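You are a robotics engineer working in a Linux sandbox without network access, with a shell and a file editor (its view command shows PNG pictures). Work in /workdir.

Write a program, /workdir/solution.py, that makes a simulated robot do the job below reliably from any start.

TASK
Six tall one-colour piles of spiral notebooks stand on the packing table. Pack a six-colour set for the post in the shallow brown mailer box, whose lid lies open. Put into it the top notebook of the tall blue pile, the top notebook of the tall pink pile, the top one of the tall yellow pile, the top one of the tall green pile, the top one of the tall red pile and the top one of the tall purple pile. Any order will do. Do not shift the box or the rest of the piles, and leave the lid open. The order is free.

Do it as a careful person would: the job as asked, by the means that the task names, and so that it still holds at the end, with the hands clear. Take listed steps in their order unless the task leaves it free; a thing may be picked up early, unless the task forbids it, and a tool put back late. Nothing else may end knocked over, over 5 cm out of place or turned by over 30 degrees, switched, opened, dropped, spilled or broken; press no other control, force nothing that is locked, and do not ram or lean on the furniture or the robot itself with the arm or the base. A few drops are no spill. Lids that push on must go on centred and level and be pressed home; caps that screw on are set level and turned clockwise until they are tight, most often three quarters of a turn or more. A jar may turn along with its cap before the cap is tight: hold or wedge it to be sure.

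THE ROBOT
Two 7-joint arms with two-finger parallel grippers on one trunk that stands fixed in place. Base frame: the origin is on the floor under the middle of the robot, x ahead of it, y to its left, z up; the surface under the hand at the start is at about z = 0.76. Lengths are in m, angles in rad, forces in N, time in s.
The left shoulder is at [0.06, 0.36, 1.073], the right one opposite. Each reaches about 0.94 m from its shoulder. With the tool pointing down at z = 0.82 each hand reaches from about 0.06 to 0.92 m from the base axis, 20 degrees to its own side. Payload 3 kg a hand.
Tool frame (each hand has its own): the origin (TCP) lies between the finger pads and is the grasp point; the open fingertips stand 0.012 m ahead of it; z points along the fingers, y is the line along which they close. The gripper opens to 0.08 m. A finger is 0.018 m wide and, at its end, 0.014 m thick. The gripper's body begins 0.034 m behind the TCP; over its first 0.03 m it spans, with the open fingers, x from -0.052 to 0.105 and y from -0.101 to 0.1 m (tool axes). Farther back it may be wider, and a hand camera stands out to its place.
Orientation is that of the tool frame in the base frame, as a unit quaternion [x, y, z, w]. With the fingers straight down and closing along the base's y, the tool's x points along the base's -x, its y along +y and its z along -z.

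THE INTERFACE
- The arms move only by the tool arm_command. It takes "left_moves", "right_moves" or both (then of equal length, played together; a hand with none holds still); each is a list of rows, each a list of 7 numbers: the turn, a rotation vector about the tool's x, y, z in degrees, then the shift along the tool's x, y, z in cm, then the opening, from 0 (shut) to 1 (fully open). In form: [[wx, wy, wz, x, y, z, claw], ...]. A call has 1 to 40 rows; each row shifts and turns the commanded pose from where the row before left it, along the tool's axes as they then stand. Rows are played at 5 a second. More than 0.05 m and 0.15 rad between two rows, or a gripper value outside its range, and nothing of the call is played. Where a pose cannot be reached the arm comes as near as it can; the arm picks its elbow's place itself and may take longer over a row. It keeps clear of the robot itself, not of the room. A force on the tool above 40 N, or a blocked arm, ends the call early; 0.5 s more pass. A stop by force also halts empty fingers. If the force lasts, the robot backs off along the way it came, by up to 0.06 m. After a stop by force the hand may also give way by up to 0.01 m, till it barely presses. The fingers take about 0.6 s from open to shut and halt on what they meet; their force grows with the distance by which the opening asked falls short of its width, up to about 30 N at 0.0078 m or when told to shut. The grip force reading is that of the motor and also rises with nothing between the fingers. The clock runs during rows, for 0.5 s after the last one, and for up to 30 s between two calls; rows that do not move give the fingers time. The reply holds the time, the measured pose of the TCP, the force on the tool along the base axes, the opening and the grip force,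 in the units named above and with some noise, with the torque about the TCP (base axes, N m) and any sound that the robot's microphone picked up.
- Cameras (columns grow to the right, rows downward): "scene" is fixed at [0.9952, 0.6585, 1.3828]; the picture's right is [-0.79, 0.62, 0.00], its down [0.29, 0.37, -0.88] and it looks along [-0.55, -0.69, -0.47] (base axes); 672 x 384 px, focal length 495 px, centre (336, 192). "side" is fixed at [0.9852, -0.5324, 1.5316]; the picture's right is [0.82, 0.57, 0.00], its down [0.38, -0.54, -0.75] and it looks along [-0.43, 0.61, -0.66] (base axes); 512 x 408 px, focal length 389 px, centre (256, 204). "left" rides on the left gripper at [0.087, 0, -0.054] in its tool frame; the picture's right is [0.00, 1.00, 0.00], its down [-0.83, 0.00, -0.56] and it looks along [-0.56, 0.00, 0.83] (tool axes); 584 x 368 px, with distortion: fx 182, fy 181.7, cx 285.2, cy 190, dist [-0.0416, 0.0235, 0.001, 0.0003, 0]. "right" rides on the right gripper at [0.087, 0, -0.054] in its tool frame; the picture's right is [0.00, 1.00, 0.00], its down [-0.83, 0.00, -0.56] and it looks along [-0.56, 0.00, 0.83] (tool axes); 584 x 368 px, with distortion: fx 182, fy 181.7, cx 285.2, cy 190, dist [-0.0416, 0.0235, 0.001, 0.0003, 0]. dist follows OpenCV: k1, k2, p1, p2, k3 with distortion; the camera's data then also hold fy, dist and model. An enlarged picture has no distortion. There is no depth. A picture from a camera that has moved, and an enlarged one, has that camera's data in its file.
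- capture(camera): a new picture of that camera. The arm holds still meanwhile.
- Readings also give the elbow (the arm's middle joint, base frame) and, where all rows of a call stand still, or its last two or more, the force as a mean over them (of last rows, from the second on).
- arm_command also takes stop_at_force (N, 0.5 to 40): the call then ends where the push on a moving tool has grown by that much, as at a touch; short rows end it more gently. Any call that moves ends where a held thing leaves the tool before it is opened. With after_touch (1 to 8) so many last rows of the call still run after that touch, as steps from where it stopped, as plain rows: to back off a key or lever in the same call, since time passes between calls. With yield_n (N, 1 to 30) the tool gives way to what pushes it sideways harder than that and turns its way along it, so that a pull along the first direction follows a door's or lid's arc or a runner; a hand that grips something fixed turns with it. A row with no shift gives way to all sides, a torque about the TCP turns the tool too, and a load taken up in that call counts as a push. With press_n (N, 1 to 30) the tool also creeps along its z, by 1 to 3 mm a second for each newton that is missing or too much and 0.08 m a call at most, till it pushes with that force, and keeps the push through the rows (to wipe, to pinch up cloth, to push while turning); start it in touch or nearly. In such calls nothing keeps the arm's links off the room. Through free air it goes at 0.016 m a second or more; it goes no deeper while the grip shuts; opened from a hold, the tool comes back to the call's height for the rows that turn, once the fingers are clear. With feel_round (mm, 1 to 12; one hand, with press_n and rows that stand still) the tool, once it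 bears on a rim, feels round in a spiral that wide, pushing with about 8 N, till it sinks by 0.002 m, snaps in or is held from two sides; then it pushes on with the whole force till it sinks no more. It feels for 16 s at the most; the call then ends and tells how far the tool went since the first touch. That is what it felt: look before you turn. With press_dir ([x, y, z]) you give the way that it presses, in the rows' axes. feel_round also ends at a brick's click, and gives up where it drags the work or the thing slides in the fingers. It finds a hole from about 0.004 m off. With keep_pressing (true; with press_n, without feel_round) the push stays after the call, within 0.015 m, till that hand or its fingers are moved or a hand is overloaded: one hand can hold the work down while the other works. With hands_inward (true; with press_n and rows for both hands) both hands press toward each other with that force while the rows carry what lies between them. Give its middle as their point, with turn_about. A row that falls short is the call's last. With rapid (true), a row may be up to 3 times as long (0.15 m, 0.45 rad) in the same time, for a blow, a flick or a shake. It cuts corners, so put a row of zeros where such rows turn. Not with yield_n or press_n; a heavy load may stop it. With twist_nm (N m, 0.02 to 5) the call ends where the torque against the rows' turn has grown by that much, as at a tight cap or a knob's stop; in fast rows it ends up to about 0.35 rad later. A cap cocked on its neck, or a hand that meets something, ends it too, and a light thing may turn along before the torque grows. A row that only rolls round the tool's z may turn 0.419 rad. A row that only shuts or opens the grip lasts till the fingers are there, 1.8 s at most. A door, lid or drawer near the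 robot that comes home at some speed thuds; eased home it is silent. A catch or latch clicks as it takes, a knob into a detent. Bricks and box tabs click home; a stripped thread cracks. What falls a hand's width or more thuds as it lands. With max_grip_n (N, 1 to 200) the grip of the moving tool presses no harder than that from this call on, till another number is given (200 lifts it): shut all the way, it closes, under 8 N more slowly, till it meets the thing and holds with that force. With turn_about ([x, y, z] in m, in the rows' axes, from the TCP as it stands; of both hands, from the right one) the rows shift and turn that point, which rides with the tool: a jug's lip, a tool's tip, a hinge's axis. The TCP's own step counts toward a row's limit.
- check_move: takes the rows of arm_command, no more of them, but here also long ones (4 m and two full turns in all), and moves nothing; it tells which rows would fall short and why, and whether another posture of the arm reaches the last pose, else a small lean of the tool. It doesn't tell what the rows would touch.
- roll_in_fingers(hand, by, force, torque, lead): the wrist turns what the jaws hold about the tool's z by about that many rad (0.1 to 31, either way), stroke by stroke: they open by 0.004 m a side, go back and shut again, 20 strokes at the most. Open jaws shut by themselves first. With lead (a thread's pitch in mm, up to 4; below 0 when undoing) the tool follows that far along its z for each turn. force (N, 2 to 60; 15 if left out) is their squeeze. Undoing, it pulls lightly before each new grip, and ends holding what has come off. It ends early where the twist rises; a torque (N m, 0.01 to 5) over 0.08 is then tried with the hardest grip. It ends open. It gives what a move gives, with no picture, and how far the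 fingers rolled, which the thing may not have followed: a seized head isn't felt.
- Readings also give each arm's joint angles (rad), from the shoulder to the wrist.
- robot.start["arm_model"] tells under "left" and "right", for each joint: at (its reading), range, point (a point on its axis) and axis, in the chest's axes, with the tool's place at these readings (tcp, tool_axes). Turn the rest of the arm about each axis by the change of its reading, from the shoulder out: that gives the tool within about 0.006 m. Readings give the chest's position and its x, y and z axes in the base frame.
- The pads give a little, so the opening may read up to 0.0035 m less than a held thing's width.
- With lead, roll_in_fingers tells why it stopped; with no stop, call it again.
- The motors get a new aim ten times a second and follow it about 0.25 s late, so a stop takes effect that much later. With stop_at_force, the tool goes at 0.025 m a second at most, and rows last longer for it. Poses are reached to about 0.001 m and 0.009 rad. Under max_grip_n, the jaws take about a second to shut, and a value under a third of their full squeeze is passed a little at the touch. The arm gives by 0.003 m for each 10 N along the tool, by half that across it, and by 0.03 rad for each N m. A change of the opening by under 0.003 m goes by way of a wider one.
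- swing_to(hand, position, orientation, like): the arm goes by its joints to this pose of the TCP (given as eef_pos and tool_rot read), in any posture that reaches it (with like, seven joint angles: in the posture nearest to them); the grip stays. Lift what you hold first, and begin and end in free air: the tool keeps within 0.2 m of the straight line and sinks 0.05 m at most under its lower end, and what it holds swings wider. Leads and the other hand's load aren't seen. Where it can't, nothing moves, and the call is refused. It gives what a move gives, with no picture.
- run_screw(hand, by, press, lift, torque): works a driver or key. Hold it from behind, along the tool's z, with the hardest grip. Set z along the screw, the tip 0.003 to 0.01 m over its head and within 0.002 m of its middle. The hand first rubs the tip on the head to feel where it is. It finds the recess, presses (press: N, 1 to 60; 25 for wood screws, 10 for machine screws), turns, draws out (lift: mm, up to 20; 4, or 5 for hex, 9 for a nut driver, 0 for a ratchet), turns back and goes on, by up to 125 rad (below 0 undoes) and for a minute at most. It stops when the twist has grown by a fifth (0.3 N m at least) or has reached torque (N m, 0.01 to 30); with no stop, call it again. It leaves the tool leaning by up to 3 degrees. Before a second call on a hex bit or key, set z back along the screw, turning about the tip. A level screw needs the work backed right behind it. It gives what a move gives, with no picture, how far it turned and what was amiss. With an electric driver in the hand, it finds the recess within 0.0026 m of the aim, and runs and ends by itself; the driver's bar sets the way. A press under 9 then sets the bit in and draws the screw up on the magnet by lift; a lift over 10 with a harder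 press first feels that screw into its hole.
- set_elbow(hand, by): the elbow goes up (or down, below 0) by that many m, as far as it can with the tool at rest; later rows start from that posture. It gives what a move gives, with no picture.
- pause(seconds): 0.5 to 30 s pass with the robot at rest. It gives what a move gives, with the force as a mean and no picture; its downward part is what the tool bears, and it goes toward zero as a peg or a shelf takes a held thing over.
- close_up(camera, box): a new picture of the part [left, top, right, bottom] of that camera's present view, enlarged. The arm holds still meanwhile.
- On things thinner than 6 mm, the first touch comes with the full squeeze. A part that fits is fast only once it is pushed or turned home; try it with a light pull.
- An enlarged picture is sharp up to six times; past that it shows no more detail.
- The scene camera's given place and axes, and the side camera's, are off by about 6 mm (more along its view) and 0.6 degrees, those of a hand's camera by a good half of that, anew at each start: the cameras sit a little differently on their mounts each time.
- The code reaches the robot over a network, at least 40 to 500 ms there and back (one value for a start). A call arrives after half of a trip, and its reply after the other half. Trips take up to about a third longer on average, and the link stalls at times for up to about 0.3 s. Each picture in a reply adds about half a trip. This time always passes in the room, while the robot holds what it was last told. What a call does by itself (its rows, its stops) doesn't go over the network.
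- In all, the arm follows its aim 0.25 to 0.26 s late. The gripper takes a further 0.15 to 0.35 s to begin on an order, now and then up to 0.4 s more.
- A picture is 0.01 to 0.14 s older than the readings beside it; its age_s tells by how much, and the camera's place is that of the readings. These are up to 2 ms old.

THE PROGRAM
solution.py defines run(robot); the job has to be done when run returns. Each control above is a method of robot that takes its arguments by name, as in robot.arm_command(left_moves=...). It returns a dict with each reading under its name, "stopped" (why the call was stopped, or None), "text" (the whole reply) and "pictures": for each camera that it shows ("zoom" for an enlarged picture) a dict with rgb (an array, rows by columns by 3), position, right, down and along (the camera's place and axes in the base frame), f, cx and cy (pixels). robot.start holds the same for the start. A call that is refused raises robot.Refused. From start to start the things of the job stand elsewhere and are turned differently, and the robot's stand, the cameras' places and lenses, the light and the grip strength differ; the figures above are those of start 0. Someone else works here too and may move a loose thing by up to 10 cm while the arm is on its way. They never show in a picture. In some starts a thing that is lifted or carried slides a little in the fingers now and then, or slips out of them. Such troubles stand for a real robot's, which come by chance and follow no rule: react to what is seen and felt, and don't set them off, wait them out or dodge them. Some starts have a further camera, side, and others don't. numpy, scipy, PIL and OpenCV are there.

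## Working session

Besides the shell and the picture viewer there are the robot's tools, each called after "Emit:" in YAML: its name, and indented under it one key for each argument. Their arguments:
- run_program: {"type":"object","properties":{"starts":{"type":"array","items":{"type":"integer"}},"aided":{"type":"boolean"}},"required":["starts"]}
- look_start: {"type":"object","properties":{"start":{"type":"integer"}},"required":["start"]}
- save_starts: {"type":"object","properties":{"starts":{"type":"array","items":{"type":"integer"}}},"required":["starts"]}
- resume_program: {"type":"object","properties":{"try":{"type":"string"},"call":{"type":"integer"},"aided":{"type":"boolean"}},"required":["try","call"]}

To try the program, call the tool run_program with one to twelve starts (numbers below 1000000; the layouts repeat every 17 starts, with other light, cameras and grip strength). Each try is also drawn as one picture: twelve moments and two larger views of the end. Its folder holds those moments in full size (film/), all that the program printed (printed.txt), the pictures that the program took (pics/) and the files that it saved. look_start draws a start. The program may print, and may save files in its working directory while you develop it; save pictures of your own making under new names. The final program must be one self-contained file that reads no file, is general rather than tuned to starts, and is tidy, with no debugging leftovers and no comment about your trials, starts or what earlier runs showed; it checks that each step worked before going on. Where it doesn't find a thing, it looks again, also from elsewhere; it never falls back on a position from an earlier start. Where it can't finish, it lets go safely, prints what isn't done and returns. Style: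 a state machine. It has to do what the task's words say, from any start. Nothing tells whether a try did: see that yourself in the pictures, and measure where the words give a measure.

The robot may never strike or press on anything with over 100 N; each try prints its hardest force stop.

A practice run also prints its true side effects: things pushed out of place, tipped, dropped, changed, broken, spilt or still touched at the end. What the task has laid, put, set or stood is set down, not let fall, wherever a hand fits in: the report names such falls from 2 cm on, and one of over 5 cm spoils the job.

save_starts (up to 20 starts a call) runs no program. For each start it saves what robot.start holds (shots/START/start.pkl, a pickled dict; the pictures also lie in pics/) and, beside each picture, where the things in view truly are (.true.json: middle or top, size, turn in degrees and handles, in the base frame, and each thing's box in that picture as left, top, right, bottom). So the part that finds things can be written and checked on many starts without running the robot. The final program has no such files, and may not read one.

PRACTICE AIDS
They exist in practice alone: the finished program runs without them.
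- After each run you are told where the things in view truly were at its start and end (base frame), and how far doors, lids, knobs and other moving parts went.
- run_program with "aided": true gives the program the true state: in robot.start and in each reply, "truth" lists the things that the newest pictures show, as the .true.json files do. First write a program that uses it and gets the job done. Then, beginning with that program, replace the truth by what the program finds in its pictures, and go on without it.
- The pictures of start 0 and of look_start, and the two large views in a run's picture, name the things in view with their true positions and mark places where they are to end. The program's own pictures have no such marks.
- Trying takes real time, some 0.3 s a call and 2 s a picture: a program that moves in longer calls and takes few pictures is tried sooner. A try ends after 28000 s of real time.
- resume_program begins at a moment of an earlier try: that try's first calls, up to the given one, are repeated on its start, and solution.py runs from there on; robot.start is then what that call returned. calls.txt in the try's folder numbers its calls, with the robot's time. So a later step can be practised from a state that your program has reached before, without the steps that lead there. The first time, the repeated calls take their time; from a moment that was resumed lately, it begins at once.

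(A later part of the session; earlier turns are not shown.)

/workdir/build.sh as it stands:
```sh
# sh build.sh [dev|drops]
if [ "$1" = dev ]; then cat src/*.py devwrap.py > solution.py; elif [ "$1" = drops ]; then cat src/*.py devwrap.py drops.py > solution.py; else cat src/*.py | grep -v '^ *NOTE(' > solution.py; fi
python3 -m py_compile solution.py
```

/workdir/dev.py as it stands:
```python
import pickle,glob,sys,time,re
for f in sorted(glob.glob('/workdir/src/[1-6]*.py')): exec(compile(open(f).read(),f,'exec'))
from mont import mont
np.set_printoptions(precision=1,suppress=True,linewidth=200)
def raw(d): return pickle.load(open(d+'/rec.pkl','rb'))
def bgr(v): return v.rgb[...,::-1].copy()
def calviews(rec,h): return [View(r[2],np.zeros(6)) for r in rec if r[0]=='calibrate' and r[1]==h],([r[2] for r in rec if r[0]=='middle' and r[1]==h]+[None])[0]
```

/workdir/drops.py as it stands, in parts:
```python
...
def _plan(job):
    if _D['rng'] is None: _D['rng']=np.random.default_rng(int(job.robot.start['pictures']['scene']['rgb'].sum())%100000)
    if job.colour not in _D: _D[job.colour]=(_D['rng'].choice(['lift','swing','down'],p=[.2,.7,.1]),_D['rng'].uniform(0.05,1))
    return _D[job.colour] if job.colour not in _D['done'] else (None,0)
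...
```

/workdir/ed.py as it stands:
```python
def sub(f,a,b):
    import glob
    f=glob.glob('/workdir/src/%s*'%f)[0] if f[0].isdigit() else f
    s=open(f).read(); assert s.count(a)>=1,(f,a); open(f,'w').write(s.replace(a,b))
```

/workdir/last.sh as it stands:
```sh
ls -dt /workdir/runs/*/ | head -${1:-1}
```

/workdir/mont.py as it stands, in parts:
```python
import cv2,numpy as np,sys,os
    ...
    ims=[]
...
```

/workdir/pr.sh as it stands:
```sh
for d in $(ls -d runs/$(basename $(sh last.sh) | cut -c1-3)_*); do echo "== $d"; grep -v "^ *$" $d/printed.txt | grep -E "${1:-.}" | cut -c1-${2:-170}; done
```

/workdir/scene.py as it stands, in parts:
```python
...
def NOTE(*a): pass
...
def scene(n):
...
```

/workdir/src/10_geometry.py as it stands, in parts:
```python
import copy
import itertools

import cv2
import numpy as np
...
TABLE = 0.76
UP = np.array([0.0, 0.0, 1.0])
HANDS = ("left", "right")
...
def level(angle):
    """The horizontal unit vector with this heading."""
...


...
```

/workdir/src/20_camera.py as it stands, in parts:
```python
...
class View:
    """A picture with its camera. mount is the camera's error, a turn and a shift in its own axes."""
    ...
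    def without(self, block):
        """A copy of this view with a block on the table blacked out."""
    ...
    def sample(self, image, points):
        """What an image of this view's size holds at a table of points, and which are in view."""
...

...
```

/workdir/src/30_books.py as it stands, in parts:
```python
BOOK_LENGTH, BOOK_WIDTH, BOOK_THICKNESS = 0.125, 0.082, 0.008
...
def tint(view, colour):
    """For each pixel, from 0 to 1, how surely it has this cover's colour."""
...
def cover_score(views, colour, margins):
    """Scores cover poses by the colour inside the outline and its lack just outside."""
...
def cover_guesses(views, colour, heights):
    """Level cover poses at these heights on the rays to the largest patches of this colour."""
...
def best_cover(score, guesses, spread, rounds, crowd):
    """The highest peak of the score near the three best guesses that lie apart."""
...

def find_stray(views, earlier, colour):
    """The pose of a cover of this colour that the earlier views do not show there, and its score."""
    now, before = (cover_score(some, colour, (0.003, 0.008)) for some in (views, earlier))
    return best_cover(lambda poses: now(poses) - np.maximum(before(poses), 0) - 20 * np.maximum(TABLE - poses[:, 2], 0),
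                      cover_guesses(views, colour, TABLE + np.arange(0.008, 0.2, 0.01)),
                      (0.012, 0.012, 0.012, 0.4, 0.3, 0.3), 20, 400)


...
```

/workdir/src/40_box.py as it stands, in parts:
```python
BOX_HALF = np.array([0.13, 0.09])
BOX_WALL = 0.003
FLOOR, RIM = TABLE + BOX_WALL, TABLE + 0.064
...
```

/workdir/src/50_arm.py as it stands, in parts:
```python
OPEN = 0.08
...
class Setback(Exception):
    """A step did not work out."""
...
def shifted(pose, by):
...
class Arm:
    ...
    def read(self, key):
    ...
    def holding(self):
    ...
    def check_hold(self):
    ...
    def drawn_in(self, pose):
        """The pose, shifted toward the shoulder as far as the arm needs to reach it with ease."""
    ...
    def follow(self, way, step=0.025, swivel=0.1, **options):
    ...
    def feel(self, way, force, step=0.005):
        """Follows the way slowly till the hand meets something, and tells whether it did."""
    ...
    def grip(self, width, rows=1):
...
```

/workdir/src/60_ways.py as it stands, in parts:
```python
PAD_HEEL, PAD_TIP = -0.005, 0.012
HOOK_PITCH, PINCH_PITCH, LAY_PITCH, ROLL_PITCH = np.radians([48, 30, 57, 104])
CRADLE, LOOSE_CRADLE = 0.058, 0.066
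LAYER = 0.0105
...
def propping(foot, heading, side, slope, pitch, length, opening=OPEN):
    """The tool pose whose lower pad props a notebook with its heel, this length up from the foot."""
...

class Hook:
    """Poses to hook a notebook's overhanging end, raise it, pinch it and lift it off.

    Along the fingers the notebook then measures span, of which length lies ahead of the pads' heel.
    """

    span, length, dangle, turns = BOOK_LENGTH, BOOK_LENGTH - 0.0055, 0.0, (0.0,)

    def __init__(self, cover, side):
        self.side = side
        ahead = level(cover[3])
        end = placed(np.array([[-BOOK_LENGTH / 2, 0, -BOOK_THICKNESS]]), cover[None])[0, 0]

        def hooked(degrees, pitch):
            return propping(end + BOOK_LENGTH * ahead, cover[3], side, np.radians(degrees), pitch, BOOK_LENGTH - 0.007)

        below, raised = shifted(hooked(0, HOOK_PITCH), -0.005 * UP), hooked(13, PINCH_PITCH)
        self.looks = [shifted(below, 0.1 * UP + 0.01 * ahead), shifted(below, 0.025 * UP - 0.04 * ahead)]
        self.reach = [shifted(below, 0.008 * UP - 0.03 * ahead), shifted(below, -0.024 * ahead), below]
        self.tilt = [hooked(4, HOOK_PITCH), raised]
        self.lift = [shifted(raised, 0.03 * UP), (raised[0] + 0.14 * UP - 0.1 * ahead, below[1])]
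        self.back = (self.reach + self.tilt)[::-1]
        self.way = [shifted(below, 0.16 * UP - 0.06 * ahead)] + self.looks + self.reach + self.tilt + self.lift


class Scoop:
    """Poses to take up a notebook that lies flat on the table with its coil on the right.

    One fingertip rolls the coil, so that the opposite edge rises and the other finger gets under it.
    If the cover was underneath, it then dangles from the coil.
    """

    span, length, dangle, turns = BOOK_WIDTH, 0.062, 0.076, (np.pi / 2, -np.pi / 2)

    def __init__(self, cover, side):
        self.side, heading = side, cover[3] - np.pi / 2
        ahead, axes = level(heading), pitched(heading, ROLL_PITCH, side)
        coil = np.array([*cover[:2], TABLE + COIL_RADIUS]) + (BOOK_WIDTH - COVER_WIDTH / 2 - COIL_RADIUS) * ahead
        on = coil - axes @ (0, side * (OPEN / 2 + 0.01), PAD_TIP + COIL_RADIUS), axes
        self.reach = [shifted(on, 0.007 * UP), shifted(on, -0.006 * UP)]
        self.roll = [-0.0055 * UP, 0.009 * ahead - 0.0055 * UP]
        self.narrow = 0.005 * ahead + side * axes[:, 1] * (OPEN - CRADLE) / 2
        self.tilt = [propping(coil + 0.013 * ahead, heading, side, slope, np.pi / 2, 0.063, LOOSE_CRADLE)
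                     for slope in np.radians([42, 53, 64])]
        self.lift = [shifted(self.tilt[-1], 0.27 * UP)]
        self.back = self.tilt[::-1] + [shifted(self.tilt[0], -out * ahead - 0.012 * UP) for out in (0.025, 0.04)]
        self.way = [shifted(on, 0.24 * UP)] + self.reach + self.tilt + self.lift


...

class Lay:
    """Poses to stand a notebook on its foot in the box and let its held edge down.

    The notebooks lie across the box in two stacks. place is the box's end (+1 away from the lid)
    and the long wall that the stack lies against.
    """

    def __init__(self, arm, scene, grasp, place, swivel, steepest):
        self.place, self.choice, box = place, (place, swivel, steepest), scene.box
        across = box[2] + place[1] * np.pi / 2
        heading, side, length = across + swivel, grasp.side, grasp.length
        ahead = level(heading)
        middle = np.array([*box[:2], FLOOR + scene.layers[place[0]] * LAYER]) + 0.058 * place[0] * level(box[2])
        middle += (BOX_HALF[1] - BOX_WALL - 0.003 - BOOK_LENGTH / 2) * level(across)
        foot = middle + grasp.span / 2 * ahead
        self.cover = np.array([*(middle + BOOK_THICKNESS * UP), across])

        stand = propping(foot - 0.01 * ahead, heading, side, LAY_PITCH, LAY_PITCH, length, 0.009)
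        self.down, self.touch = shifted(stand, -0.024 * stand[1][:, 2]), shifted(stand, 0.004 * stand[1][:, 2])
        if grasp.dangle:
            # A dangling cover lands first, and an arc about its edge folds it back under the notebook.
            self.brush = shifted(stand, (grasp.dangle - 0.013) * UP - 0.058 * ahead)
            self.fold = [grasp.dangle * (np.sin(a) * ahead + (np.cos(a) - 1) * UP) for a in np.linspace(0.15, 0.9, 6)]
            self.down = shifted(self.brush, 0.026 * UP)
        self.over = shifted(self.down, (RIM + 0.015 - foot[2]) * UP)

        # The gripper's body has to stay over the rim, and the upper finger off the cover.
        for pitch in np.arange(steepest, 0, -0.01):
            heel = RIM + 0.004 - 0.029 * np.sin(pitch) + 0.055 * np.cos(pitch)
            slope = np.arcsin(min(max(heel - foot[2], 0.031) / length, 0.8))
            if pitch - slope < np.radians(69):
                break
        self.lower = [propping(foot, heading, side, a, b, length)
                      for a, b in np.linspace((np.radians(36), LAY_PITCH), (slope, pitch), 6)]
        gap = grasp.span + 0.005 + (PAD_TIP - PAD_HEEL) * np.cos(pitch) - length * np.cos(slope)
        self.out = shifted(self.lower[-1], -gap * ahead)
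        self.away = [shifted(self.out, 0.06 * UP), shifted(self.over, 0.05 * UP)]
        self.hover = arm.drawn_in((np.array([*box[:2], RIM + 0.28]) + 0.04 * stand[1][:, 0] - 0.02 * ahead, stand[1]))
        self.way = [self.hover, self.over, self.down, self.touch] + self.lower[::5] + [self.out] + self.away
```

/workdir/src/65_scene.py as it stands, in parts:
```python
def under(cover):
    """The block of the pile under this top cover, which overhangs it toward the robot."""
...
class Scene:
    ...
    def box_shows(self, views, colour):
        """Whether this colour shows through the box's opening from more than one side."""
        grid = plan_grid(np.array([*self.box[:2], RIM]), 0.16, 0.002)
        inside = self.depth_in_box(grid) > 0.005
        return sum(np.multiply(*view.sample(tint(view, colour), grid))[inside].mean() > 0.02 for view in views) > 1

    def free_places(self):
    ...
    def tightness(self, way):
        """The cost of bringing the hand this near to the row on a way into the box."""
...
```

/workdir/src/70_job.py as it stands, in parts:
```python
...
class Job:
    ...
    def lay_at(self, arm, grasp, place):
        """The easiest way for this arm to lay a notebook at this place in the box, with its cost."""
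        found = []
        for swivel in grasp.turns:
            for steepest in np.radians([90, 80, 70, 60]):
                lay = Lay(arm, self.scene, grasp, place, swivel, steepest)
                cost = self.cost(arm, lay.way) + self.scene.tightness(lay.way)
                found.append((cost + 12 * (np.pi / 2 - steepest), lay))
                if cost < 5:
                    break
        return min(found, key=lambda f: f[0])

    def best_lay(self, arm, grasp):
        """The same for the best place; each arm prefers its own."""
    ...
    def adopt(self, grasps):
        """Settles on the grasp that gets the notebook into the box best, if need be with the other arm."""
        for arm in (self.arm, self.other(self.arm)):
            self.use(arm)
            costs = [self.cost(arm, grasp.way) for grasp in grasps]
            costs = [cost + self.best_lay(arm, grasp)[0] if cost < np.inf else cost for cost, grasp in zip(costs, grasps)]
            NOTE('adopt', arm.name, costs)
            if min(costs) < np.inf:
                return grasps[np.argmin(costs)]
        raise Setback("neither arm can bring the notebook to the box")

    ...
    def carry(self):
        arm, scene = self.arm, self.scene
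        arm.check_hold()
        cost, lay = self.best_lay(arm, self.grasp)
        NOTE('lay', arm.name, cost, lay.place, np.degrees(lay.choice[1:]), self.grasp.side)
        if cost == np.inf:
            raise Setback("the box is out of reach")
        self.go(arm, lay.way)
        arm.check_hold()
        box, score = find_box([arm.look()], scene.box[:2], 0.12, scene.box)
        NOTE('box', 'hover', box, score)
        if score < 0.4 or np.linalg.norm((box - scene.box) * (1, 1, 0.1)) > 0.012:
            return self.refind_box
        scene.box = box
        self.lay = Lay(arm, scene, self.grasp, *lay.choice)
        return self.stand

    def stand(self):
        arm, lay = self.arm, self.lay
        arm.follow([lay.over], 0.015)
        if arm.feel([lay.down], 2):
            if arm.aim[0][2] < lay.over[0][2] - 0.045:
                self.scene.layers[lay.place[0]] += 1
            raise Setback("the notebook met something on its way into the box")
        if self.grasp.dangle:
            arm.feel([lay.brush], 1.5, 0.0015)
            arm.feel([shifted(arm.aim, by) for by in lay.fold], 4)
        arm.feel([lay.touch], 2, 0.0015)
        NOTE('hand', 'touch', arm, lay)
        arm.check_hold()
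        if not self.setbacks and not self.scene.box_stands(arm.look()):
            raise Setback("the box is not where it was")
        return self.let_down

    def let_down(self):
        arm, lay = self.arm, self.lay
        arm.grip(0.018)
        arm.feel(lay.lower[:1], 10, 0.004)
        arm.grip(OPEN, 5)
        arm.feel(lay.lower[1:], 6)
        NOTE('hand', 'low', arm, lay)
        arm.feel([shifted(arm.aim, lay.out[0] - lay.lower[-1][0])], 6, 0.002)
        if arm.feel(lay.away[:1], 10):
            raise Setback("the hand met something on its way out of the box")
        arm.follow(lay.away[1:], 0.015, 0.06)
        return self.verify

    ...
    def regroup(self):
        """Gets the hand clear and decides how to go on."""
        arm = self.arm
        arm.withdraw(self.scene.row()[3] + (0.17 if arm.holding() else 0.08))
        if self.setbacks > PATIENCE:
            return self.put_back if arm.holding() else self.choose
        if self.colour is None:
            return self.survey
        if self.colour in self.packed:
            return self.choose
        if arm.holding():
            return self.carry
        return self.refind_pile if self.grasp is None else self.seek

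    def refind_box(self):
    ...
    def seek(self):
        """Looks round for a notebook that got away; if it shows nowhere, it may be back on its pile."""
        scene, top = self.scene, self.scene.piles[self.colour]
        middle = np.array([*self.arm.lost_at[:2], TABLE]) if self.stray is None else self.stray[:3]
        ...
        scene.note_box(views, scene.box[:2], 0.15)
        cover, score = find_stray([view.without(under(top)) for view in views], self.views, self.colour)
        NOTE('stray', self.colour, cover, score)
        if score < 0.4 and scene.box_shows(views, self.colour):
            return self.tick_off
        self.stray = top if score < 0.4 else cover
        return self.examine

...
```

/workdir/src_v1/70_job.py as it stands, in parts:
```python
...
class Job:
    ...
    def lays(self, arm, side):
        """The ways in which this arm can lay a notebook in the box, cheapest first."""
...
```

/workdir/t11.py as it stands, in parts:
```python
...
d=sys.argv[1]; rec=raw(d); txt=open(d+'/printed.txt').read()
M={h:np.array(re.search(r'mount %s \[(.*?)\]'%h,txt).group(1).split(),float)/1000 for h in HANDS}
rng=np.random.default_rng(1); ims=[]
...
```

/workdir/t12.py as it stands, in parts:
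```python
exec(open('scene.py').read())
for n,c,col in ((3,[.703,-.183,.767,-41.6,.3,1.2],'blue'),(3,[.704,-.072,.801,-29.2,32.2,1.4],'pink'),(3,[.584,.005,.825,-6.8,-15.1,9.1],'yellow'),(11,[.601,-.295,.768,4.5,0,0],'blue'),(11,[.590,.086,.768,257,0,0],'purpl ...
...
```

```bash
cd /workdir && for n in 1 10 15; do echo == $n; grep -E "hand (touch|low)| lay |verify" runs/029_start$n/printed.txt | sed 's/  */ /g' | cut -c1-75 | paste - - - - | cut -c1-260; grep -E "stray [a-z]* " runs/029_start$n/printed.txt | grep -v close | sed -E 's/.*stray ([a-z]+) .*score ([-0-9.]+).*/\1 \2/' | awk '{a[$1]=a[$1]" "$2} END{for(k in a)print k,a[k]}'; done; grep -A5 "does not lie" runs/029_start10/printed.txt | cut -c1-140 | head -14
```

```text
== 1
# 154 lay right 3.169 [-1, 1] [0.0, 90.0] -1	# 482 lay right 3.185 [-1, 1] [0.0, 90.0] -1	# 627 lay right 6.855 [-1, 1] [-90.0, 90.0] -1	# 653 hand touch w 7.7 tilt 123 b 50.1 foot 102.9 box [0.543, 0.193]
# 660 hand low w 80.0 tilt 135 b 36.9 foot 112.5 box [0.543, 0.193]	# 675 verify pink 1.0 0.7289999723434448	# 704 lay right 3.28 [-1, 1] [0.0, 90.0] -1	# 864 lay right 4.725 [-1, 1] [-90.0, 90.0] -1
# 888 hand touch w 8.5 tilt 57 b 47.5 foot 31.9 box [0.495, 0.202]	# 895 hand low w 79.8 tilt 45 b 41.7 foot 20.5 box [0.495, 0.202]	# 909 verify yellow 1.0 0.6370000243186951	# 943 lay left 2.932 [1, 1] [0.0, 90.0] 1
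#1163 lay left 2.827 [1, 1] [-90.0, 90.0] 1	#1192 hand touch w 8.5 tilt 57 b 48.2 foot 35.2 box [0.492, 0.199]	#1201 hand low w 79.4 tilt 33 b 54.8 foot 15.1 box [0.492, 0.199]	#1215 verify purple 1.0 0.9340000152587891
#1634 lay left 2.805 [1, 1] [0.0, 90.0] 1			
#1909  stray
purple  0.81 0.88 0.90
red  0.43 0.52 0.54 0.56 0.51 0.56 0.56 0.59 0.57
yellow  0.82 0.79
pink  0.70 0.82
#1816  stray
#1846  stray
#1787  stray
green  0.20 0.04 0.04 0.02 0.03
blue  0.35 0.61 0.53 0.48 0.49 0.66 0.53 0.61 0.52
== 10
# 162 lay left 2.763 [1, -1] [0.0, 90.0] -1	# 322 lay left 3.226 [1, -1] [-90.0, 90.0] 1	# 349 hand touch w 7.9 tilt 123 b 48.6 foot 102.5 box [0.333, -0.061]	# 356 hand low w 79.6 tilt 143 b 49.2 foot 116.7 box [0.334, -0.056]
# 371 verify purple 1.0 0.42500001192092896	verify: the notebook does not lie in its place	# 957 lay left 3.207 [1, -1] [0.0, 90.0] 1	#1058 lay left 3.379 [1, -1] [-90.0, 90.0] -1
#1087 hand touch w 8.3 tilt 57 b 49.4 foot 33.2 box [0.332, -0.092]	#1095 hand low w 79.7 tilt 33 b 54.8 foot 12.8 box [0.334, -0.071]	#1109 verify green 1.0 0.8830000162124634	#1148 lay right 4.883 [-1, -1] [0.0, 90.0] -1
#1400 lay right 5.604 [-1, -1] [90.0, 90.0] -1	#1427 hand touch w 8.0 tilt 123 b 49.4 foot 103.4 box [0.311, -0.091]	#1434 hand low w 79.6 tilt 179 b 63.1 foot 127.1 box [0.311, -0.091]	#1449 verify blue 1.0 0.3959999978542328
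verify: the notebook does not lie in its place	#1819 lay right 3.349 [-1, -1] [0.0, 90.0] -1		
purple  0.76 0.75 0.71
red  0.42 0.52 0.57 0.55 0.56 0.62 0.61 0.56 0.59
yellow  0.41 0.61 0.70 0.68 0.67 0.68 0.69 0.68 0.69
pink  0.43 0.58 0.61 0.59 0.63 0.64 0.64 0.55 0.64
blue  0.73 0.72 0.77 0.75
green  0.88
== 15
# 142 lay left 3.056 [1, -1] [0.0, 90.0] 1	# 435 lay left 2.735 [1, -1] [0.0, 90.0] 1	# 584 lay right 9.611 [1, -1] [-90.0, 90.0] -1	# 608 hand touch w 8.4 tilt 57 b 47.7 foot 36.1 box [0.399, -0.322]
# 615 hand low w 80.0 tilt 39 b 47.4 foot 22.0 box [0.399, -0.327]	# 625 verify red 1.0 0.9399999976158142	# 656 lay left 2.544 [1, -1] [0.0, 90.0] 1	# 945 lay right 4.173 [-1, 1] [0.0, 90.0] -1
#1247 lay right 4.999 [-1, 1] [0.0, 90.0] -1	#1390 lay right 9.875 [1, -1] [-90.0, 90.0] -1	#1412 hand touch w 8.0 tilt 57 b 48.3 foot 32.1 box [0.4, -0.324]	#1421 hand low w 80.0 tilt 3 b 69.0 foot 9.1 box [0.396, -0.328]
#1434 verify pink 1.0 0.8980000019073486	#1582 lay right 8.949 [1, -1] [-90.0, 90.0] -1	#1601 lay right 8.68 [1, -1] [-90.0, 90.0] -1	#1627 hand touch w 7.4 tilt 123 b 48.6 foot 105.6 box [0.405, -0.317]
#1638 hand low w 79.5 tilt 157 b 59.1 foot 127.0 box [0.398, -0.327]	#1650 verify yellow 1.0 0.7799999713897705		
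purple  0.05 0.24 0.07 0.17 0.04 0.43 0.43 0.39 0.44
red  0.76 0.76
yellow  0.71 0.74
pink  0.86 0.80
blue  0.88 0.87 0.90 0.89 0.82 0.91 0.90 0.88 0.91
green  0.28 0.40 0.23 0.17 0.21 0.25 0.16 0.37 0.10
verify: the notebook does not lie in its place
# 389 box survey [331.6 -91.7 268.9] err [-0.4  0.3 -0.1] score 0.64
# 389 stray purple [ 313. -145.  775.] ang [-3.2 12.9 -1.8] score 0.71 true ([0.309, -0.143, 0.769], -91.0, 179)
# 410 stray close [ 308. -147.  767.] ang [-0.8  8.3 -0.3] score 0.62 true ([0.309, -0.143, 0.769], -91.0, 179)
# 415 adopt left [5.926, 16.355]
# 429 cover red [743. 224. 919.] err [-1.3 -0.1  2.3] ang [-4.6  0.6  0.2] score 0.75
--
verify: the notebook does not lie in its place
#1468 box survey [312.  -63.9 261.3] err [ 2.  -1.9  0.3] score 0.57
#1468 stray blue [295.   1. 771.] ang [173.7   0.8  -0.4] score 0.75 true ([0.297, -0.002, 0.769], 83.0, 179)
#1483 stray close [295.  -0. 774.] ang [174.2   1.8  -1. ] score 0.57 true ([0.297, -0.002, 0.769], 83.0, 179)
#1483 adopt right [14.301, 6.531]
#1495 cover pink [ 720. -120.  912.] err [-0.3 -3.1  1.6] ang [-0.1 -0.4  0.7] score 0.82
```

```bash
cd /workdir && python3 - <<'EOF'
exec(open('dev.py').read())
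ims=[]
for n in (1,10):
    rec=raw('runs/029_start%d'%n); S=[r for r in rec if r[0]=='verify']
    ims.append(np.hstack([cv2.resize(r[2]['rgb'][...,::-1],(440,277)) for r in S[:3]])); del rec
cv2.imwrite('v/ver.png',np.vstack(ims))
EOF
```

```text
(no output)
```

View /workdir/v/ver.png

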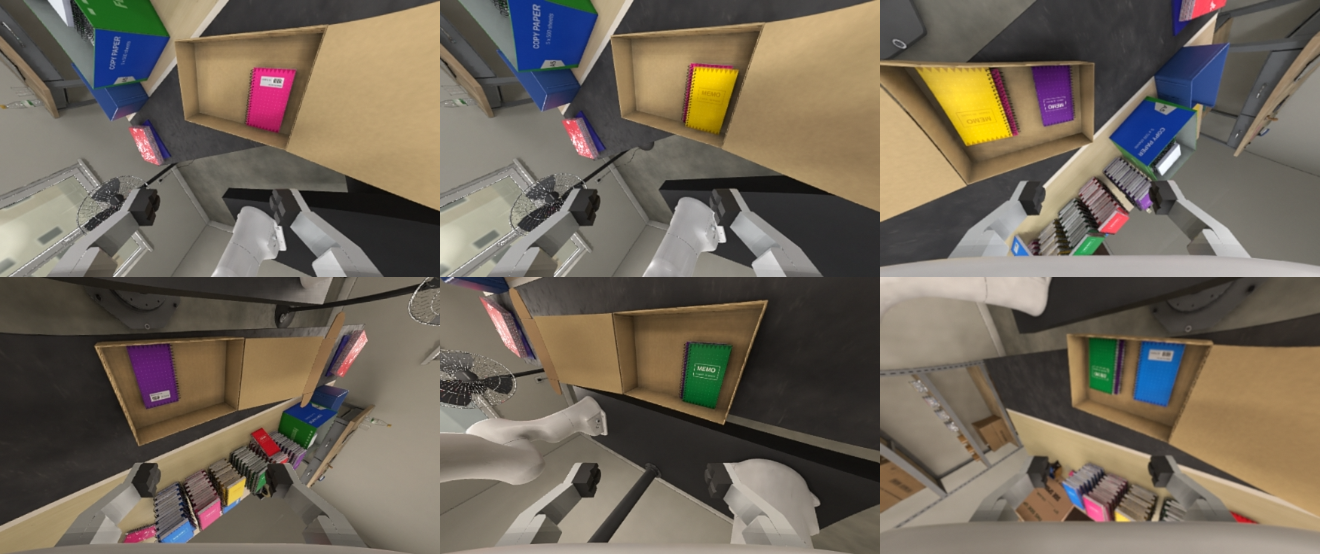

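```bash
cd /workdir && python3 - <<'EOF'
from ed import sub
s=open('src/60_ways.py').read()
s=s[:s.index('class Lay:')]+'''class Lay:
    """Poses to stand a notebook on its foot in the box and let its held edge down.

    The notebooks lie across the box in two stacks. place is the box's end (+1 away from the lid)
    and the long wall that the stack lies against.
    """

    def __init__(self, arm, scene, grasp, place, steepest):
        self.place, self.steepest = place, steepest
        box, hold, side = scene.box, grasp.hold, grasp.side
        heading = box[2] + place[1] * np.pi / 2
        ahead = level(heading)
        foot = np.array([*box[:2], FLOOR + scene.layers[place[0]] * LAYER]) + 0.056 * place[0] * level(box[2])
        foot += (BOX_HALF[1] - BOX_WALL - hold.gap) * ahead
        self.cover = np.array([*(foot + BOOK_THICKNESS * UP - hold.span / 2 * ahead), heading + hold.twist])

        stand = propping(foot - hold.skid * ahead, heading, side, hold.pitch, hold.pitch, hold.length, 0.009)
        self.down, self.touch = shifted(stand, -0.024 * stand[1][:, 2]), shifted(stand, 0.004 * stand[1][:, 2])
        if hold.dangle:
            # A dangling cover lands first, and an arc about its edge folds it back under the notebook.
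            self.brush = shifted(stand, (hold.dangle - 0.013) * UP - 0.058 * ahead)
            self.fold = [hold.dangle * (np.sin(a) * ahead + (np.cos(a) - 1) * UP) for a in np.linspace(0.15, 0.9, 6)]
            self.down = shifted(self.brush, 0.026 * UP)
        self.over = shifted(self.down, (RIM + 0.015 - foot[2]) * UP)

        # The gripper's body has to stay over the rim, and the upper finger off the cover.
        for pitch in np.arange(steepest, 0, -0.01):
            heel = RIM + 0.004 - 0.029 * np.sin(pitch) + (0.095 - hold.opening / 2) * np.cos(pitch)
            slope = np.arcsin(min(max(heel - foot[2], 0.031) / hold.length, 0.85))
            if pitch - slope < np.radians(69):
                break
        self.lower = [propping(foot, heading, side, a, b, hold.length, hold.opening)
                      for a, b in np.linspace((hold.slope, hold.pitch), (slope, pitch), 6)]
        self.out = (hold.length * np.cos(slope) - (PAD_TIP - PAD_HEEL) * np.cos(pitch) - hold.span - 0.005) * ahead
        self.away = [shifted(self.lower[-1], self.out + 0.06 * UP), shifted(self.over, 0.05 * UP)]
        self.hover = arm.drawn_in((np.array([*box[:2], RIM + 0.28]) + 0.04 * stand[1][:, 0] - 0.02 * ahead, stand[1]))
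        self.way = [self.hover, self.over, self.down, self.touch, self.lower[0], self.lower[-1],
                    shifted(self.lower[-1], self.out)] + self.away
'''
open('src/60_ways.py','w').write(s)
sub('60',"HOOK_PITCH, PINCH_PITCH, LAY_PITCH, ROLL_PITCH = np.radians([48, 30, 57, 104])","HOOK_PITCH, PINCH_PITCH, ROLL_PITCH = np.radians([48, 30, 104])")
sub('60','''class Hook:
    """Poses to hook a notebook's overhanging end, raise it, pinch it and lift it off.

    Along the fingers the notebook then measures span, of which length lies ahead of the pads' heel.
    """

    span, length, dangle, turns = BOOK_LENGTH, BOOK_LENGTH - 0.0055, 0.0, (0.0,)
''','''class Hold(NamedTuple):
    """How a notebook sits in the fingers, and how it is laid from there."""

    span: float  # its size along the fingers
    length: float  # from its foot to the pads' heel
    twist: float  # between its long side and the fingers
    dangle: float  # how far its cover may hang below the foot
    pitch: float  # of the fingers as the foot lands
    opening: float  # of the jaws while it is let down
    slope: float  # of the notebook once they have opened
    skid: float  # how far the foot slides meanwhile
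    gap: float  # between the foot and the wall in the end


class Hook:
    """Poses to hook a notebook's overhanging end, raise it, pinch it and lift it off."""

    hold = Hold(span=BOOK_LENGTH, length=BOOK_LENGTH - 0.0055, twist=0, dangle=0, pitch=np.radians(57),
                opening=OPEN, slope=np.radians(36), skid=0.01, gap=0.003)
''')
sub('60',"    span, length, dangle, turns = BOOK_WIDTH, 0.062, 0.076, (np.pi / 2, -np.pi / 2)\n","""    hold = Hold(span=BOOK_WIDTH, length=0.062, twist=np.pi / 2, dangle=0.076, pitch=np.radians(78),
                opening=0.052, slope=np.radians(60), skid=0.003, gap=0.045)
""")
sub('10',"import itertools\n","import itertools\nfrom typing import NamedTuple\n")
sub('70','''        for swivel in grasp.turns:
            for steepest in np.radians([90, 80, 70, 60]):
                lay = Lay(arm, self.scene, grasp, place, swivel, steepest)
                cost = self.cost(arm, lay.way) + self.scene.tightness(lay.way)
                found.append((cost + 12 * (np.pi / 2 - steepest), lay))
                if cost < 5:
                    break
''','''        for lean in np.arange(0, np.pi / 2 - grasp.hold.pitch, np.radians(10)):
            lay = Lay(arm, self.scene, grasp, place, np.pi / 2 - lean)
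            cost = self.cost(arm, lay.way) + self.scene.tightness(lay.way)
            found.append((cost + 12 * lean, lay))
            if cost < 5:
                break
''')
sub('70','''            costs = [self.cost(arm, grasp.way) for grasp in grasps]
            costs = [cost + self.best_lay(arm, grasp)[0] if cost < np.inf else cost for cost, grasp in zip(costs, grasps)]
            NOTE('adopt', arm.name, costs)
            if min(costs) < np.inf:
                return grasps[np.argmin(costs)]
''','''            lays = [self.best_lay(arm, grasp) for grasp in grasps]
            costs = [self.cost(arm, grasp.way) + cost for grasp, (cost, _) in zip(grasps, lays)]
            NOTE('adopt', arm.name, costs)
            if min(costs) < np.inf:
                self.lay = lays[np.argmin(costs)][1]
                return grasps[np.argmin(costs)]
''')
sub('70','''        arm, scene = self.arm, self.scene
        arm.check_hold()
        cost, lay = self.best_lay(arm, self.grasp)
        NOTE('lay', arm.name, cost, lay.place, np.degrees(lay.choice[1:]), self.grasp.side)
        if cost == np.inf:
            raise Setback("the box is out of reach")
''','''        arm, scene, lay = self.arm, self.scene, self.lay
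        arm.check_hold()
        NOTE('lay', arm.name, lay.place, np.degrees(lay.steepest), self.grasp.side)
''')
sub('70',"self.grasp, *lay.choice)","self.grasp, lay.place, lay.steepest)")
sub('70',"if self.grasp.dangle:","if self.grasp.hold.dangle:")
sub('70',"        arm.grip(OPEN, 5)\n        arm.feel(lay.lower[1:], 6)\n","        arm.grip(self.grasp.hold.opening, 5)\n        if arm.feel(lay.lower[1:], 5):\n            arm.follow([shifted(arm.aim, 0.005 * UP)])\n")
sub('70',"lay.out[0] - lay.lower[-1][0])]","lay.out)]")
sub('70',"        arm.follow(lay.away[1:], 0.015, 0.06)\n","        arm.follow(lay.away[1:], 0.015, 0.06, width=OPEN)\n")
sub('70',"""        if arm.holding():
            return self.carry
""","""        if arm.holding():
            self.lay = self.best_lay(arm, self.grasp)[1]
            return self.carry
""")
sub('30','''def find_stray(views, earlier, colour):
    """The pose of a cover of this colour that the earlier views do not show there, and its score."""
    now, before = (cover_score(some, colour, (0.003, 0.008)) for some in (views, earlier))
    return best_cover(lambda poses: now(poses) - np.maximum(before(poses), 0) - 20 * np.maximum(TABLE - poses[:, 2], 0),
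                      cover_guesses(views, colour, TABLE + np.arange(0.008, 0.2, 0.01)),
                      (0.012, 0.012, 0.012, 0.4, 0.3, 0.3), 20, 400)
''','''def find_stray(views, earlier, colour, middle):
    """The pose of a cover near the middle where the earlier views do not show its colour, and its score."""
    now, before = (cover_score(some, colour, (0.003, 0.008)) for some in (views, earlier))

    def score(poses):
        far = np.linalg.norm(poses[:, :2] - middle[:2], axis=1) - 0.25
        gain = now(poses) - np.maximum(before(poses) + 0.25, 0)
        return gain - np.maximum(far, 0) - 20 * np.maximum(TABLE - poses[:, 2], 0)

    guesses = cover_guesses(views, colour, TABLE + np.arange(0.008, 0.2, 0.01))
    return best_cover(score, guesses, (0.012, 0.012, 0.012, 0.4, 0.3, 0.3), 20, 400)
''')
sub('70',"        cover, score = find_stray([view.without(under(top)) for view in views], self.views, self.colour)\n","        now, before = ([view.without(under(top)) for view in some] for some in (views, self.views))\n        cover, score = find_stray(now, before, self.colour, middle)\n")
sub('70',"score < 0.4 and scene.box_shows","score < 0.45 and scene.box_shows")
sub('70',"top if score < 0.4 else","top if score < 0.45 else")
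EOF
cat > t13.py <<'EOF'
exec(open('scene.py').read()); import re
np.set_printoptions(precision=0)
d=sys.argv[1]; rec=pickle.load(open(d+'/rec.pkl','rb')); txt=open(d+'/printed.txt').read(); job=scene(int(d.split('start')[1])%17)
M={h:np.array(re.search(r'mount %s \[(.*?)\]'%h,txt).group(1).split(),float)/1000 for h in HANDS}
early=[View(r[2],np.zeros(6)) for r in rec if r[0]=='survey']
groups=[[View(r[2],M[r[1]]) for r in g] for k,g in itertools.groupby(rec,lambda r:r[0]) if k=='seek']; del rec
ev=[]
for l in txt.split('\n'):
    if l.startswith('####'): col=l.split()[2]; at=np.array(eval(l[l.index('['):]))+(0.04,0,0); n=0
    elif re.search(r'stray (?!close)',l): ev.append((col,at,n)); n+=1
for (col,at,n),views in zip(ev,groups):
    if n>2: continue
    b=under(job.scene.piles[col]); c,s=find_stray([v.without(b) for v in views],[v.without(b) for v in early],col,at)
    print(('\n'+col if n==0 else ''),'%.2f'%s,c is not None and (c*[1000,1000,1000,57,57,57]).astype(int)[[0,1,2,4,5]].tolist(),'B' if job.scene.box_shows(views,col) else '',end='')
EOF
export OMP_NUM_THREADS=1 OPENBLAS_NUM_THREADS=1
for d in 029_start1 029_start10 029_start15 025_start11; do python3 t13.py runs/$d; echo; done
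```

```text
blue 0.47 [791, -159, 825, 100, -159]  0.61 [785, -161, 819, 106, 3]  0.38 [1150, -60, 903, 20, 25] 
pink 0.70 [767, -49, 769, -1, 0]  0.82 [712, -19, 776, 0, 4] 
yellow 0.82 [558, 18, 776, -2, 0] B 0.79 [606, 17, 776, -2, -3] 
purple 0.81 [709, 235, 771, 4, 0]  0.88 [716, 207, 769, 0, 2]  0.90 [701, 141, 769, 1, 2] 
red 0.15 [608, 566, 921, 3, 15]  0.23 [817, -69, 760, -40, -105]  0.00 False 
green 0.20 [807, -74, 794, 78, -45]  0.04 [802, -80, 818, 50, -23]  0.04 [810, -76, 790, -72, 65] 

purple 0.76 [554, 166, 770, 0, 4]  0.73 [558, -19, 768, 0, 2]  0.45 [313, -144, 775, 12, 0] B
green 0.88 [547, 84, 767, 1, -2] 
blue 0.73 [456, -136, 775, -2, 1]  0.72 [471, -152, 775, -1, 0]  0.77 [477, -149, 773, -2, 0] 
pink 0.21 [652, -95, 766, 51, 69]  0.35 [885, -356, 797, -9, 52]  0.41 [887, -354, 797, -5, 52] 
yellow 0.12 [755, 291, 1015, -21, -24]  0.00 False  0.03 [865, 793, 770, -3, -30] 

purple 0.04 [725, 285, 776, 78, 4]  0.21 [724, 281, 822, -72, 150]  0.06 [720, 283, 793, 94, 17] 
red 0.76 [514, -108, 777, -3, -2]  0.76 [544, -90, 774, -2, 1] 
green 0.27 [701, 35, 800, 1, -73]  0.40 [690, -8, 783, 69, 58]  0.21 [695, 10, 838, -72, -12] 
blue 0.88 [649, -374, 769, 1, 1]  0.87 [649, -374, 768, 0, 0]  0.91 [649, -374, 768, 1, 0] 
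pink 0.86 [596, -421, 775, -1, 0]  0.80 [552, -449, 775, 1, 2] 
yellow 0.71 [653, -47, 780, -2, 8]  0.75 [614, -48, 786, 0, 9] 

purple 0.90 [588, 86, 765, 1, 2]  0.88 [546, 84, 768, 0, 3] 
red 0.79 [534, 230, 773, 4, 0]  0.78 [525, 212, 775, 0, -1] 
green 0.00 False  0.46 [360, -22, 830, -62, -20] B 0.36 [370, -26, 831, -57, -13] 
blue 0.54 [600, -295, 771, 0, 0]  0.65 [599, -296, 770, -1, 1]  0.55 [600, -296, 771, 0, 0] 
```

```bash
cd /workdir && python3 - <<'EOF'
from ed import sub
sub('65',"        return sum(np.multiply(*view.sample(tint(view, colour), grid))[inside].mean() > 0.02 for view in views) > 1\n",
"        shown = [np.multiply(*view.sample(tint(view, colour), grid))[inside] > 0.9 for view in views]\n        return (np.mean(shown, 1) > 0.02).sum() > 1\n")
sub('drops.py',"_D['rng'].uniform(0.05,1)","_D['rng'].uniform(0.35,1)")
sub('drops.py',"p=[.2,.7,.1]","p=[0,1,0]")
EOF
rm -f runs/01*/rec.pkl; sh build.sh drops; df -h . | tail -1
```

```text
/dev/vda        252G  3.4G   78G   5% /
```

Emit:
run_program:
  starts: [10]
  aided: true

```text
start 10: the program ran to its end; ended at 1956 s after 916 calls; force stops 0; side effects: mailer was pushed out of place; mailer is still touched; green notebook was dropped, not set down; red notebook was dropped, not set down; pink notebook was dropped, not set down; purple notebook was dropped, not set down; picture: runs/030_start10/film.png
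truly, at the start (base frame, m): spiral notebook middle [0.75, 0.352, 0.94], turned 90.0 degrees; mailer box middle [0.333, -0.061, 0.792], turned -91.0 degrees; spiral notebook middle [0.719, 0.222, 0.924], turned 90.0 degrees; spiral notebook middle [0.714, 0.112, 0.916], turned 90.0 degrees; spiral notebook middle [0.715, -0.225, 0.906], turned 90.0 degrees; spiral notebook middle [0.72, -0.122, 0.906], turned 90.0 degrees; spiral notebook middle [0.715, -0.008, 0.896], turned 90.0 degrees; notebook cover middle [0.715, -0.22, 0.91], turned to -0.0 degrees (shut 0.0, open 185.0); notebook cover middle [0.719, 0.226, 0.928], turned to -0.0 degrees (shut 0.0, open 185.0); notebook cover middle [0.741, -0.227, 0.9], turned to -0.0 degrees (shut 0.0, open 185.0); notebook cover middle [0.72, -0.117, 0.91], turned to -0.0 degrees (shut 0.0, open 185.0); notebook cover middle [0.744, 0.224, 0.917], turned to -0.0 degrees (shut 0.0, open 185.0); spiral notebook middle [0.742, -0.231, 0.895], turned 100.0 degrees; notebook cover middle [0.75, 0.357, 0.944], turned to -0.0 degrees (shut 0.0, open 185.0); spiral notebook middle [0.743, 0.219, 0.913], turned 86.0 degrees; notebook cover middle [0.741, -0.218, 0.891], turned to -0.0 degrees (shut 0.0, open 185.0)
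truly, at the end (base frame, m): spiral notebook middle [0.485, 0.04, 0.765], turned 171.0 degrees; mailer box middle [0.221, -0.051, 0.791], turned -109.0 degrees; spiral notebook middle [0.219, -0.115, 0.768], turned -20.0 degrees; spiral notebook middle [0.16, -0.094, 0.766], turned -20.0 degrees; spiral notebook middle [0.379, -0.033, 0.765], turned 160.0 degrees; spiral notebook middle [0.196, 0.013, 0.776], turned -19.0 degrees; spiral notebook middle [0.456, 0.016, 0.832], turned 152.0 degrees
truly, parts that move: notebook cover turns from 0 (shut) to 185 (open) degrees: -0 at the start, -0 to -0 on the way, -0 at the end; notebook cover turns from 0 (shut) to 185 (open) degrees: -0 at the start, -0 to -0 on the way, -0 at the end; notebook cover turns from 0 (shut) to 185 (open) degrees: -0 at the start, -0 to -0 on the way, -0 at the end; notebook cover turns from 0 (shut) to 185 (open) degrees: -0 at the start, -0 to -0 on the way, -0 at the end; notebook cover turns from 0 (shut) to 185 (open) degrees: -0 at the start, -0 to -0 on the way, -0 at the end; notebook cover turns from 0 (shut) to 185 (open) degrees: -0 at the start, -0 to -0 on the way, -0 at the end; notebook cover turns from 0 (shut) to 185 (open) degrees: -0 at the start, -0 to -0 on the way, -0 at the end; notebook cover turns from 0 (shut) to 185 (open) degrees: -0 at the start, -0 to -0 on the way, -0 at the end
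```

```bash
cd /workdir && sh pr.sh '^[^#]|####|hand (touch|low)|verify|rescue drag' 90 | grep -v practice | sed 's/  */ /g' | uniq | head -70
```

```text
== runs/030_start10
#### drop purple swing 0.4709116480818374 [0.56, 0.12, 1.06]
examine: the notebook was not found
#### drop red swing 0.5454711662857451 [0.54, 0.05, 1.09]
# 610 hand touch w 8.2 tilt 78 b 39.9 foot 18.3 box [0.325, -0.063]
# 618 hand low w 51.8 tilt 33 b 53.5 foot -23.5 box [0.325, -0.063]
# 631 verify red 1.0 0.906000018119812
#### drop green swing 0.884529409107855 [0.45, -0.05, 1.09]
solution.py:17: RuntimeWarning: invalid value encountered in divide
 return np.asarray(v, float) / np.linalg.norm(v)
# 781 hand touch w 8.8 tilt 78 b 42.7 foot 24.4 box [0.325, -0.063]
# 789 hand low w 51.3 tilt 38 b 54.4 foot -14.0 box [0.325, -0.063]
# 801 verify green 1.0 0.8529999852180481
#### drop blue swing 0.9849002208409554 [0.37, -0.04, 0.9]
examine: the notebook was not found
#1030 rescue drag [0.068, -0.018, 0.0]
slide: the fingertips did not land on the notebook
#1097 rescue drag [0.068, -0.018, 0.0]
slide: the fingertips did not land on the notebook
#1164 rescue drag [0.058, -0.016, 0.0]
#1237 rescue drag [0.058, -0.016, 0.0]
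slide: the fingertips did not land on the notebook
#1305 rescue drag [0.058, -0.016, 0.0]
#### drop pink swing 0.7367101321391751 [0.42, -0.04, 1.07]
#1406 rescue drag [-0.029, 0.008, 0.0]
#1548 hand touch w 8.6 tilt 78 b 43.2 foot 135.5 box [0.226, -0.051]
#1559 hand low w 51.7 tilt 17 b 52.4 foot 84.7 box [0.228, -0.052]
#1572 verify pink 1.0 0.46000000834465027
verify: the notebook does not lie in its place
#### drop yellow swing 0.5400449541344765 [0.44, 0.02, 0.97]
examine: the notebook was not found
Not in the box: blue, yellow, purple
```

```bash
cd /workdir && grep -E "####|stray|box survey|Warn" runs/030_start10/printed.txt | sed 's/  */ /g; s/ err.*score/ /' | awk '/####/{n=0} {n++; if(n<=5 || ($0 ~ /^#1[0-4]/ && $0 !~ /stray (blue|pink)/)) print}' | cut -c1-125 | head -60
```

```text
# 41 box survey [332.9 -62.1 269.5]  0.58
#### drop purple swing 0.4709116480818374 [0.56, 0.12, 1.06]
# 183 box survey [325.3 -64. 269.1]  0.63
# 183 stray purple [471. 38. 795.] ang [42. -0.3 80.5] score 0.15 true ([0.469, 0.042, 0.8], 132.0, 79)
# 199 stray close [772. 363. 938.] ang [-5.5 1.6 -0.6] score 0.70 true ([0.774, 0.366, 0.931], -96.0, 2)
# 218 box survey [325.8 -65.3 269.3]  0.60
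#### drop red swing 0.5454711662857451 [0.54, 0.05, 1.09]
# 519 box survey [325.4 -64.2 269.3]  0.60
# 519 stray red [543. 159. 772.] ang [-35.4 1.8 1.9] score 0.83 true ([0.544, 0.156, 0.765], 55.0, 1)
# 536 stray close [545. 159. 771.] ang [-35.3 -0. 0.1] score 0.78 true ([0.544, 0.156, 0.765], 55.0, 1)
#### drop green swing 0.884529409107855 [0.45, -0.05, 1.09]
# 687 box survey [325.3 -63. 269.1]  0.62
# 687 stray green [560. -69. 768.] ang [-17.7 3.8 1.7] score 0.89 true ([0.563, -0.065, 0.765], -108.0, 1)
# 704 stray close [561. -70. 768.] ang [-18.2 0.8 1. ] score 0.81 true ([0.563, -0.065, 0.765], -108.0, 1)
solution.py:17: RuntimeWarning: invalid value encountered in divide
#### drop blue swing 0.9849002208409554 [0.37, -0.04, 0.9]
# 878 box survey [235.1 -54.1 247.5]  0.56
# 878 stray blue [367. -28. 802.] ang [ 67.3 -0.5 -113.6] score 0.39 true ([0.363, -0.026, 0.798], 157.0, 112)
# 896 stray close [ 742. -231. 898.] ang [10.4 1.5 0.3] score 0.74 true ([0.742, -0.233, 0.896], 101.0, 2)
# 914 box survey [234.8 -53.3 247.9]  0.43
#1014 box survey [236.3 -54.5 249.1]  0.39
#1030 stray close [366. -27. 803.] ang [67.7 0.8 66.7] score 0.59 true ([0.363, -0.026, 0.798], 157.0, 112)
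#1081 box survey [233.9 -53.5 248.4]  0.56
#1097 stray close [366. -27. 801.] ang [67.9 0.3 63.2] score 0.67 true ([0.364, -0.026, 0.797], 158.0, 116)
#1145 box survey [228.9 -52.5 248.9]  0.57
#1164 stray close [366. -26. 802.] ang [69. 0. 56.9] score 0.66 true ([0.365, -0.025, 0.796], 159.0, 122)
#1212 box survey [229.8 -52.8 249.7]  0.58
#1237 stray close [366. -27. 800.] ang [69.6 0.6 54.7] score 0.70 true ([0.364, -0.025, 0.795], 160.0, 124)
#1283 box survey [228.5 -52.3 249.6]  0.58
#1305 stray close [366. -26. 802.] ang [69.9 0.1 54.5] score 0.69 true ([0.364, -0.025, 0.795], 160.0, 124)
#### drop pink swing 0.7367101321391751 [0.42, -0.04, 1.07]
#1387 box survey [227.1 -52.7 249.6]  0.54
#1387 stray pink [ 521. -112. 772.] ang [91.9 -0.2 0.7] score 0.82 true ([0.53, -0.11, 0.765], -180.0, 1)
#1406 stray close [ 524. -111. 771.] ang [90.4 -0.2 1. ] score 0.77 true ([0.53, -0.11, 0.765], -180.0, 1)
#1454 box survey [228.1 -52.5 249.7]  0.58
#1470 stray close [ 499. -105. 772.] ang [90.4 -2.5 -3.1] score 0.76 true ([0.506, -0.103, 0.765], -180.0, 1)
#### drop yellow swing 0.5400449541344765 [0.44, 0.02, 0.97]
#1668 box survey [222.8 -53.7 251. ]  0.46
#1668 stray yellow [449. 13. 816.] ang [-138.2 87.8 -18.9] score 0.09 true ([0.456, 0.016, 0.832], 152.0, 90)
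#1688 stray close [740. -0. 891.] ang [1.2 1.7 1.6] score 0.69 true ([0.74, 0.002, 0.888], -89.0, 2)
#1705 box survey [219.4 -52.1 250.1]  0.40
```

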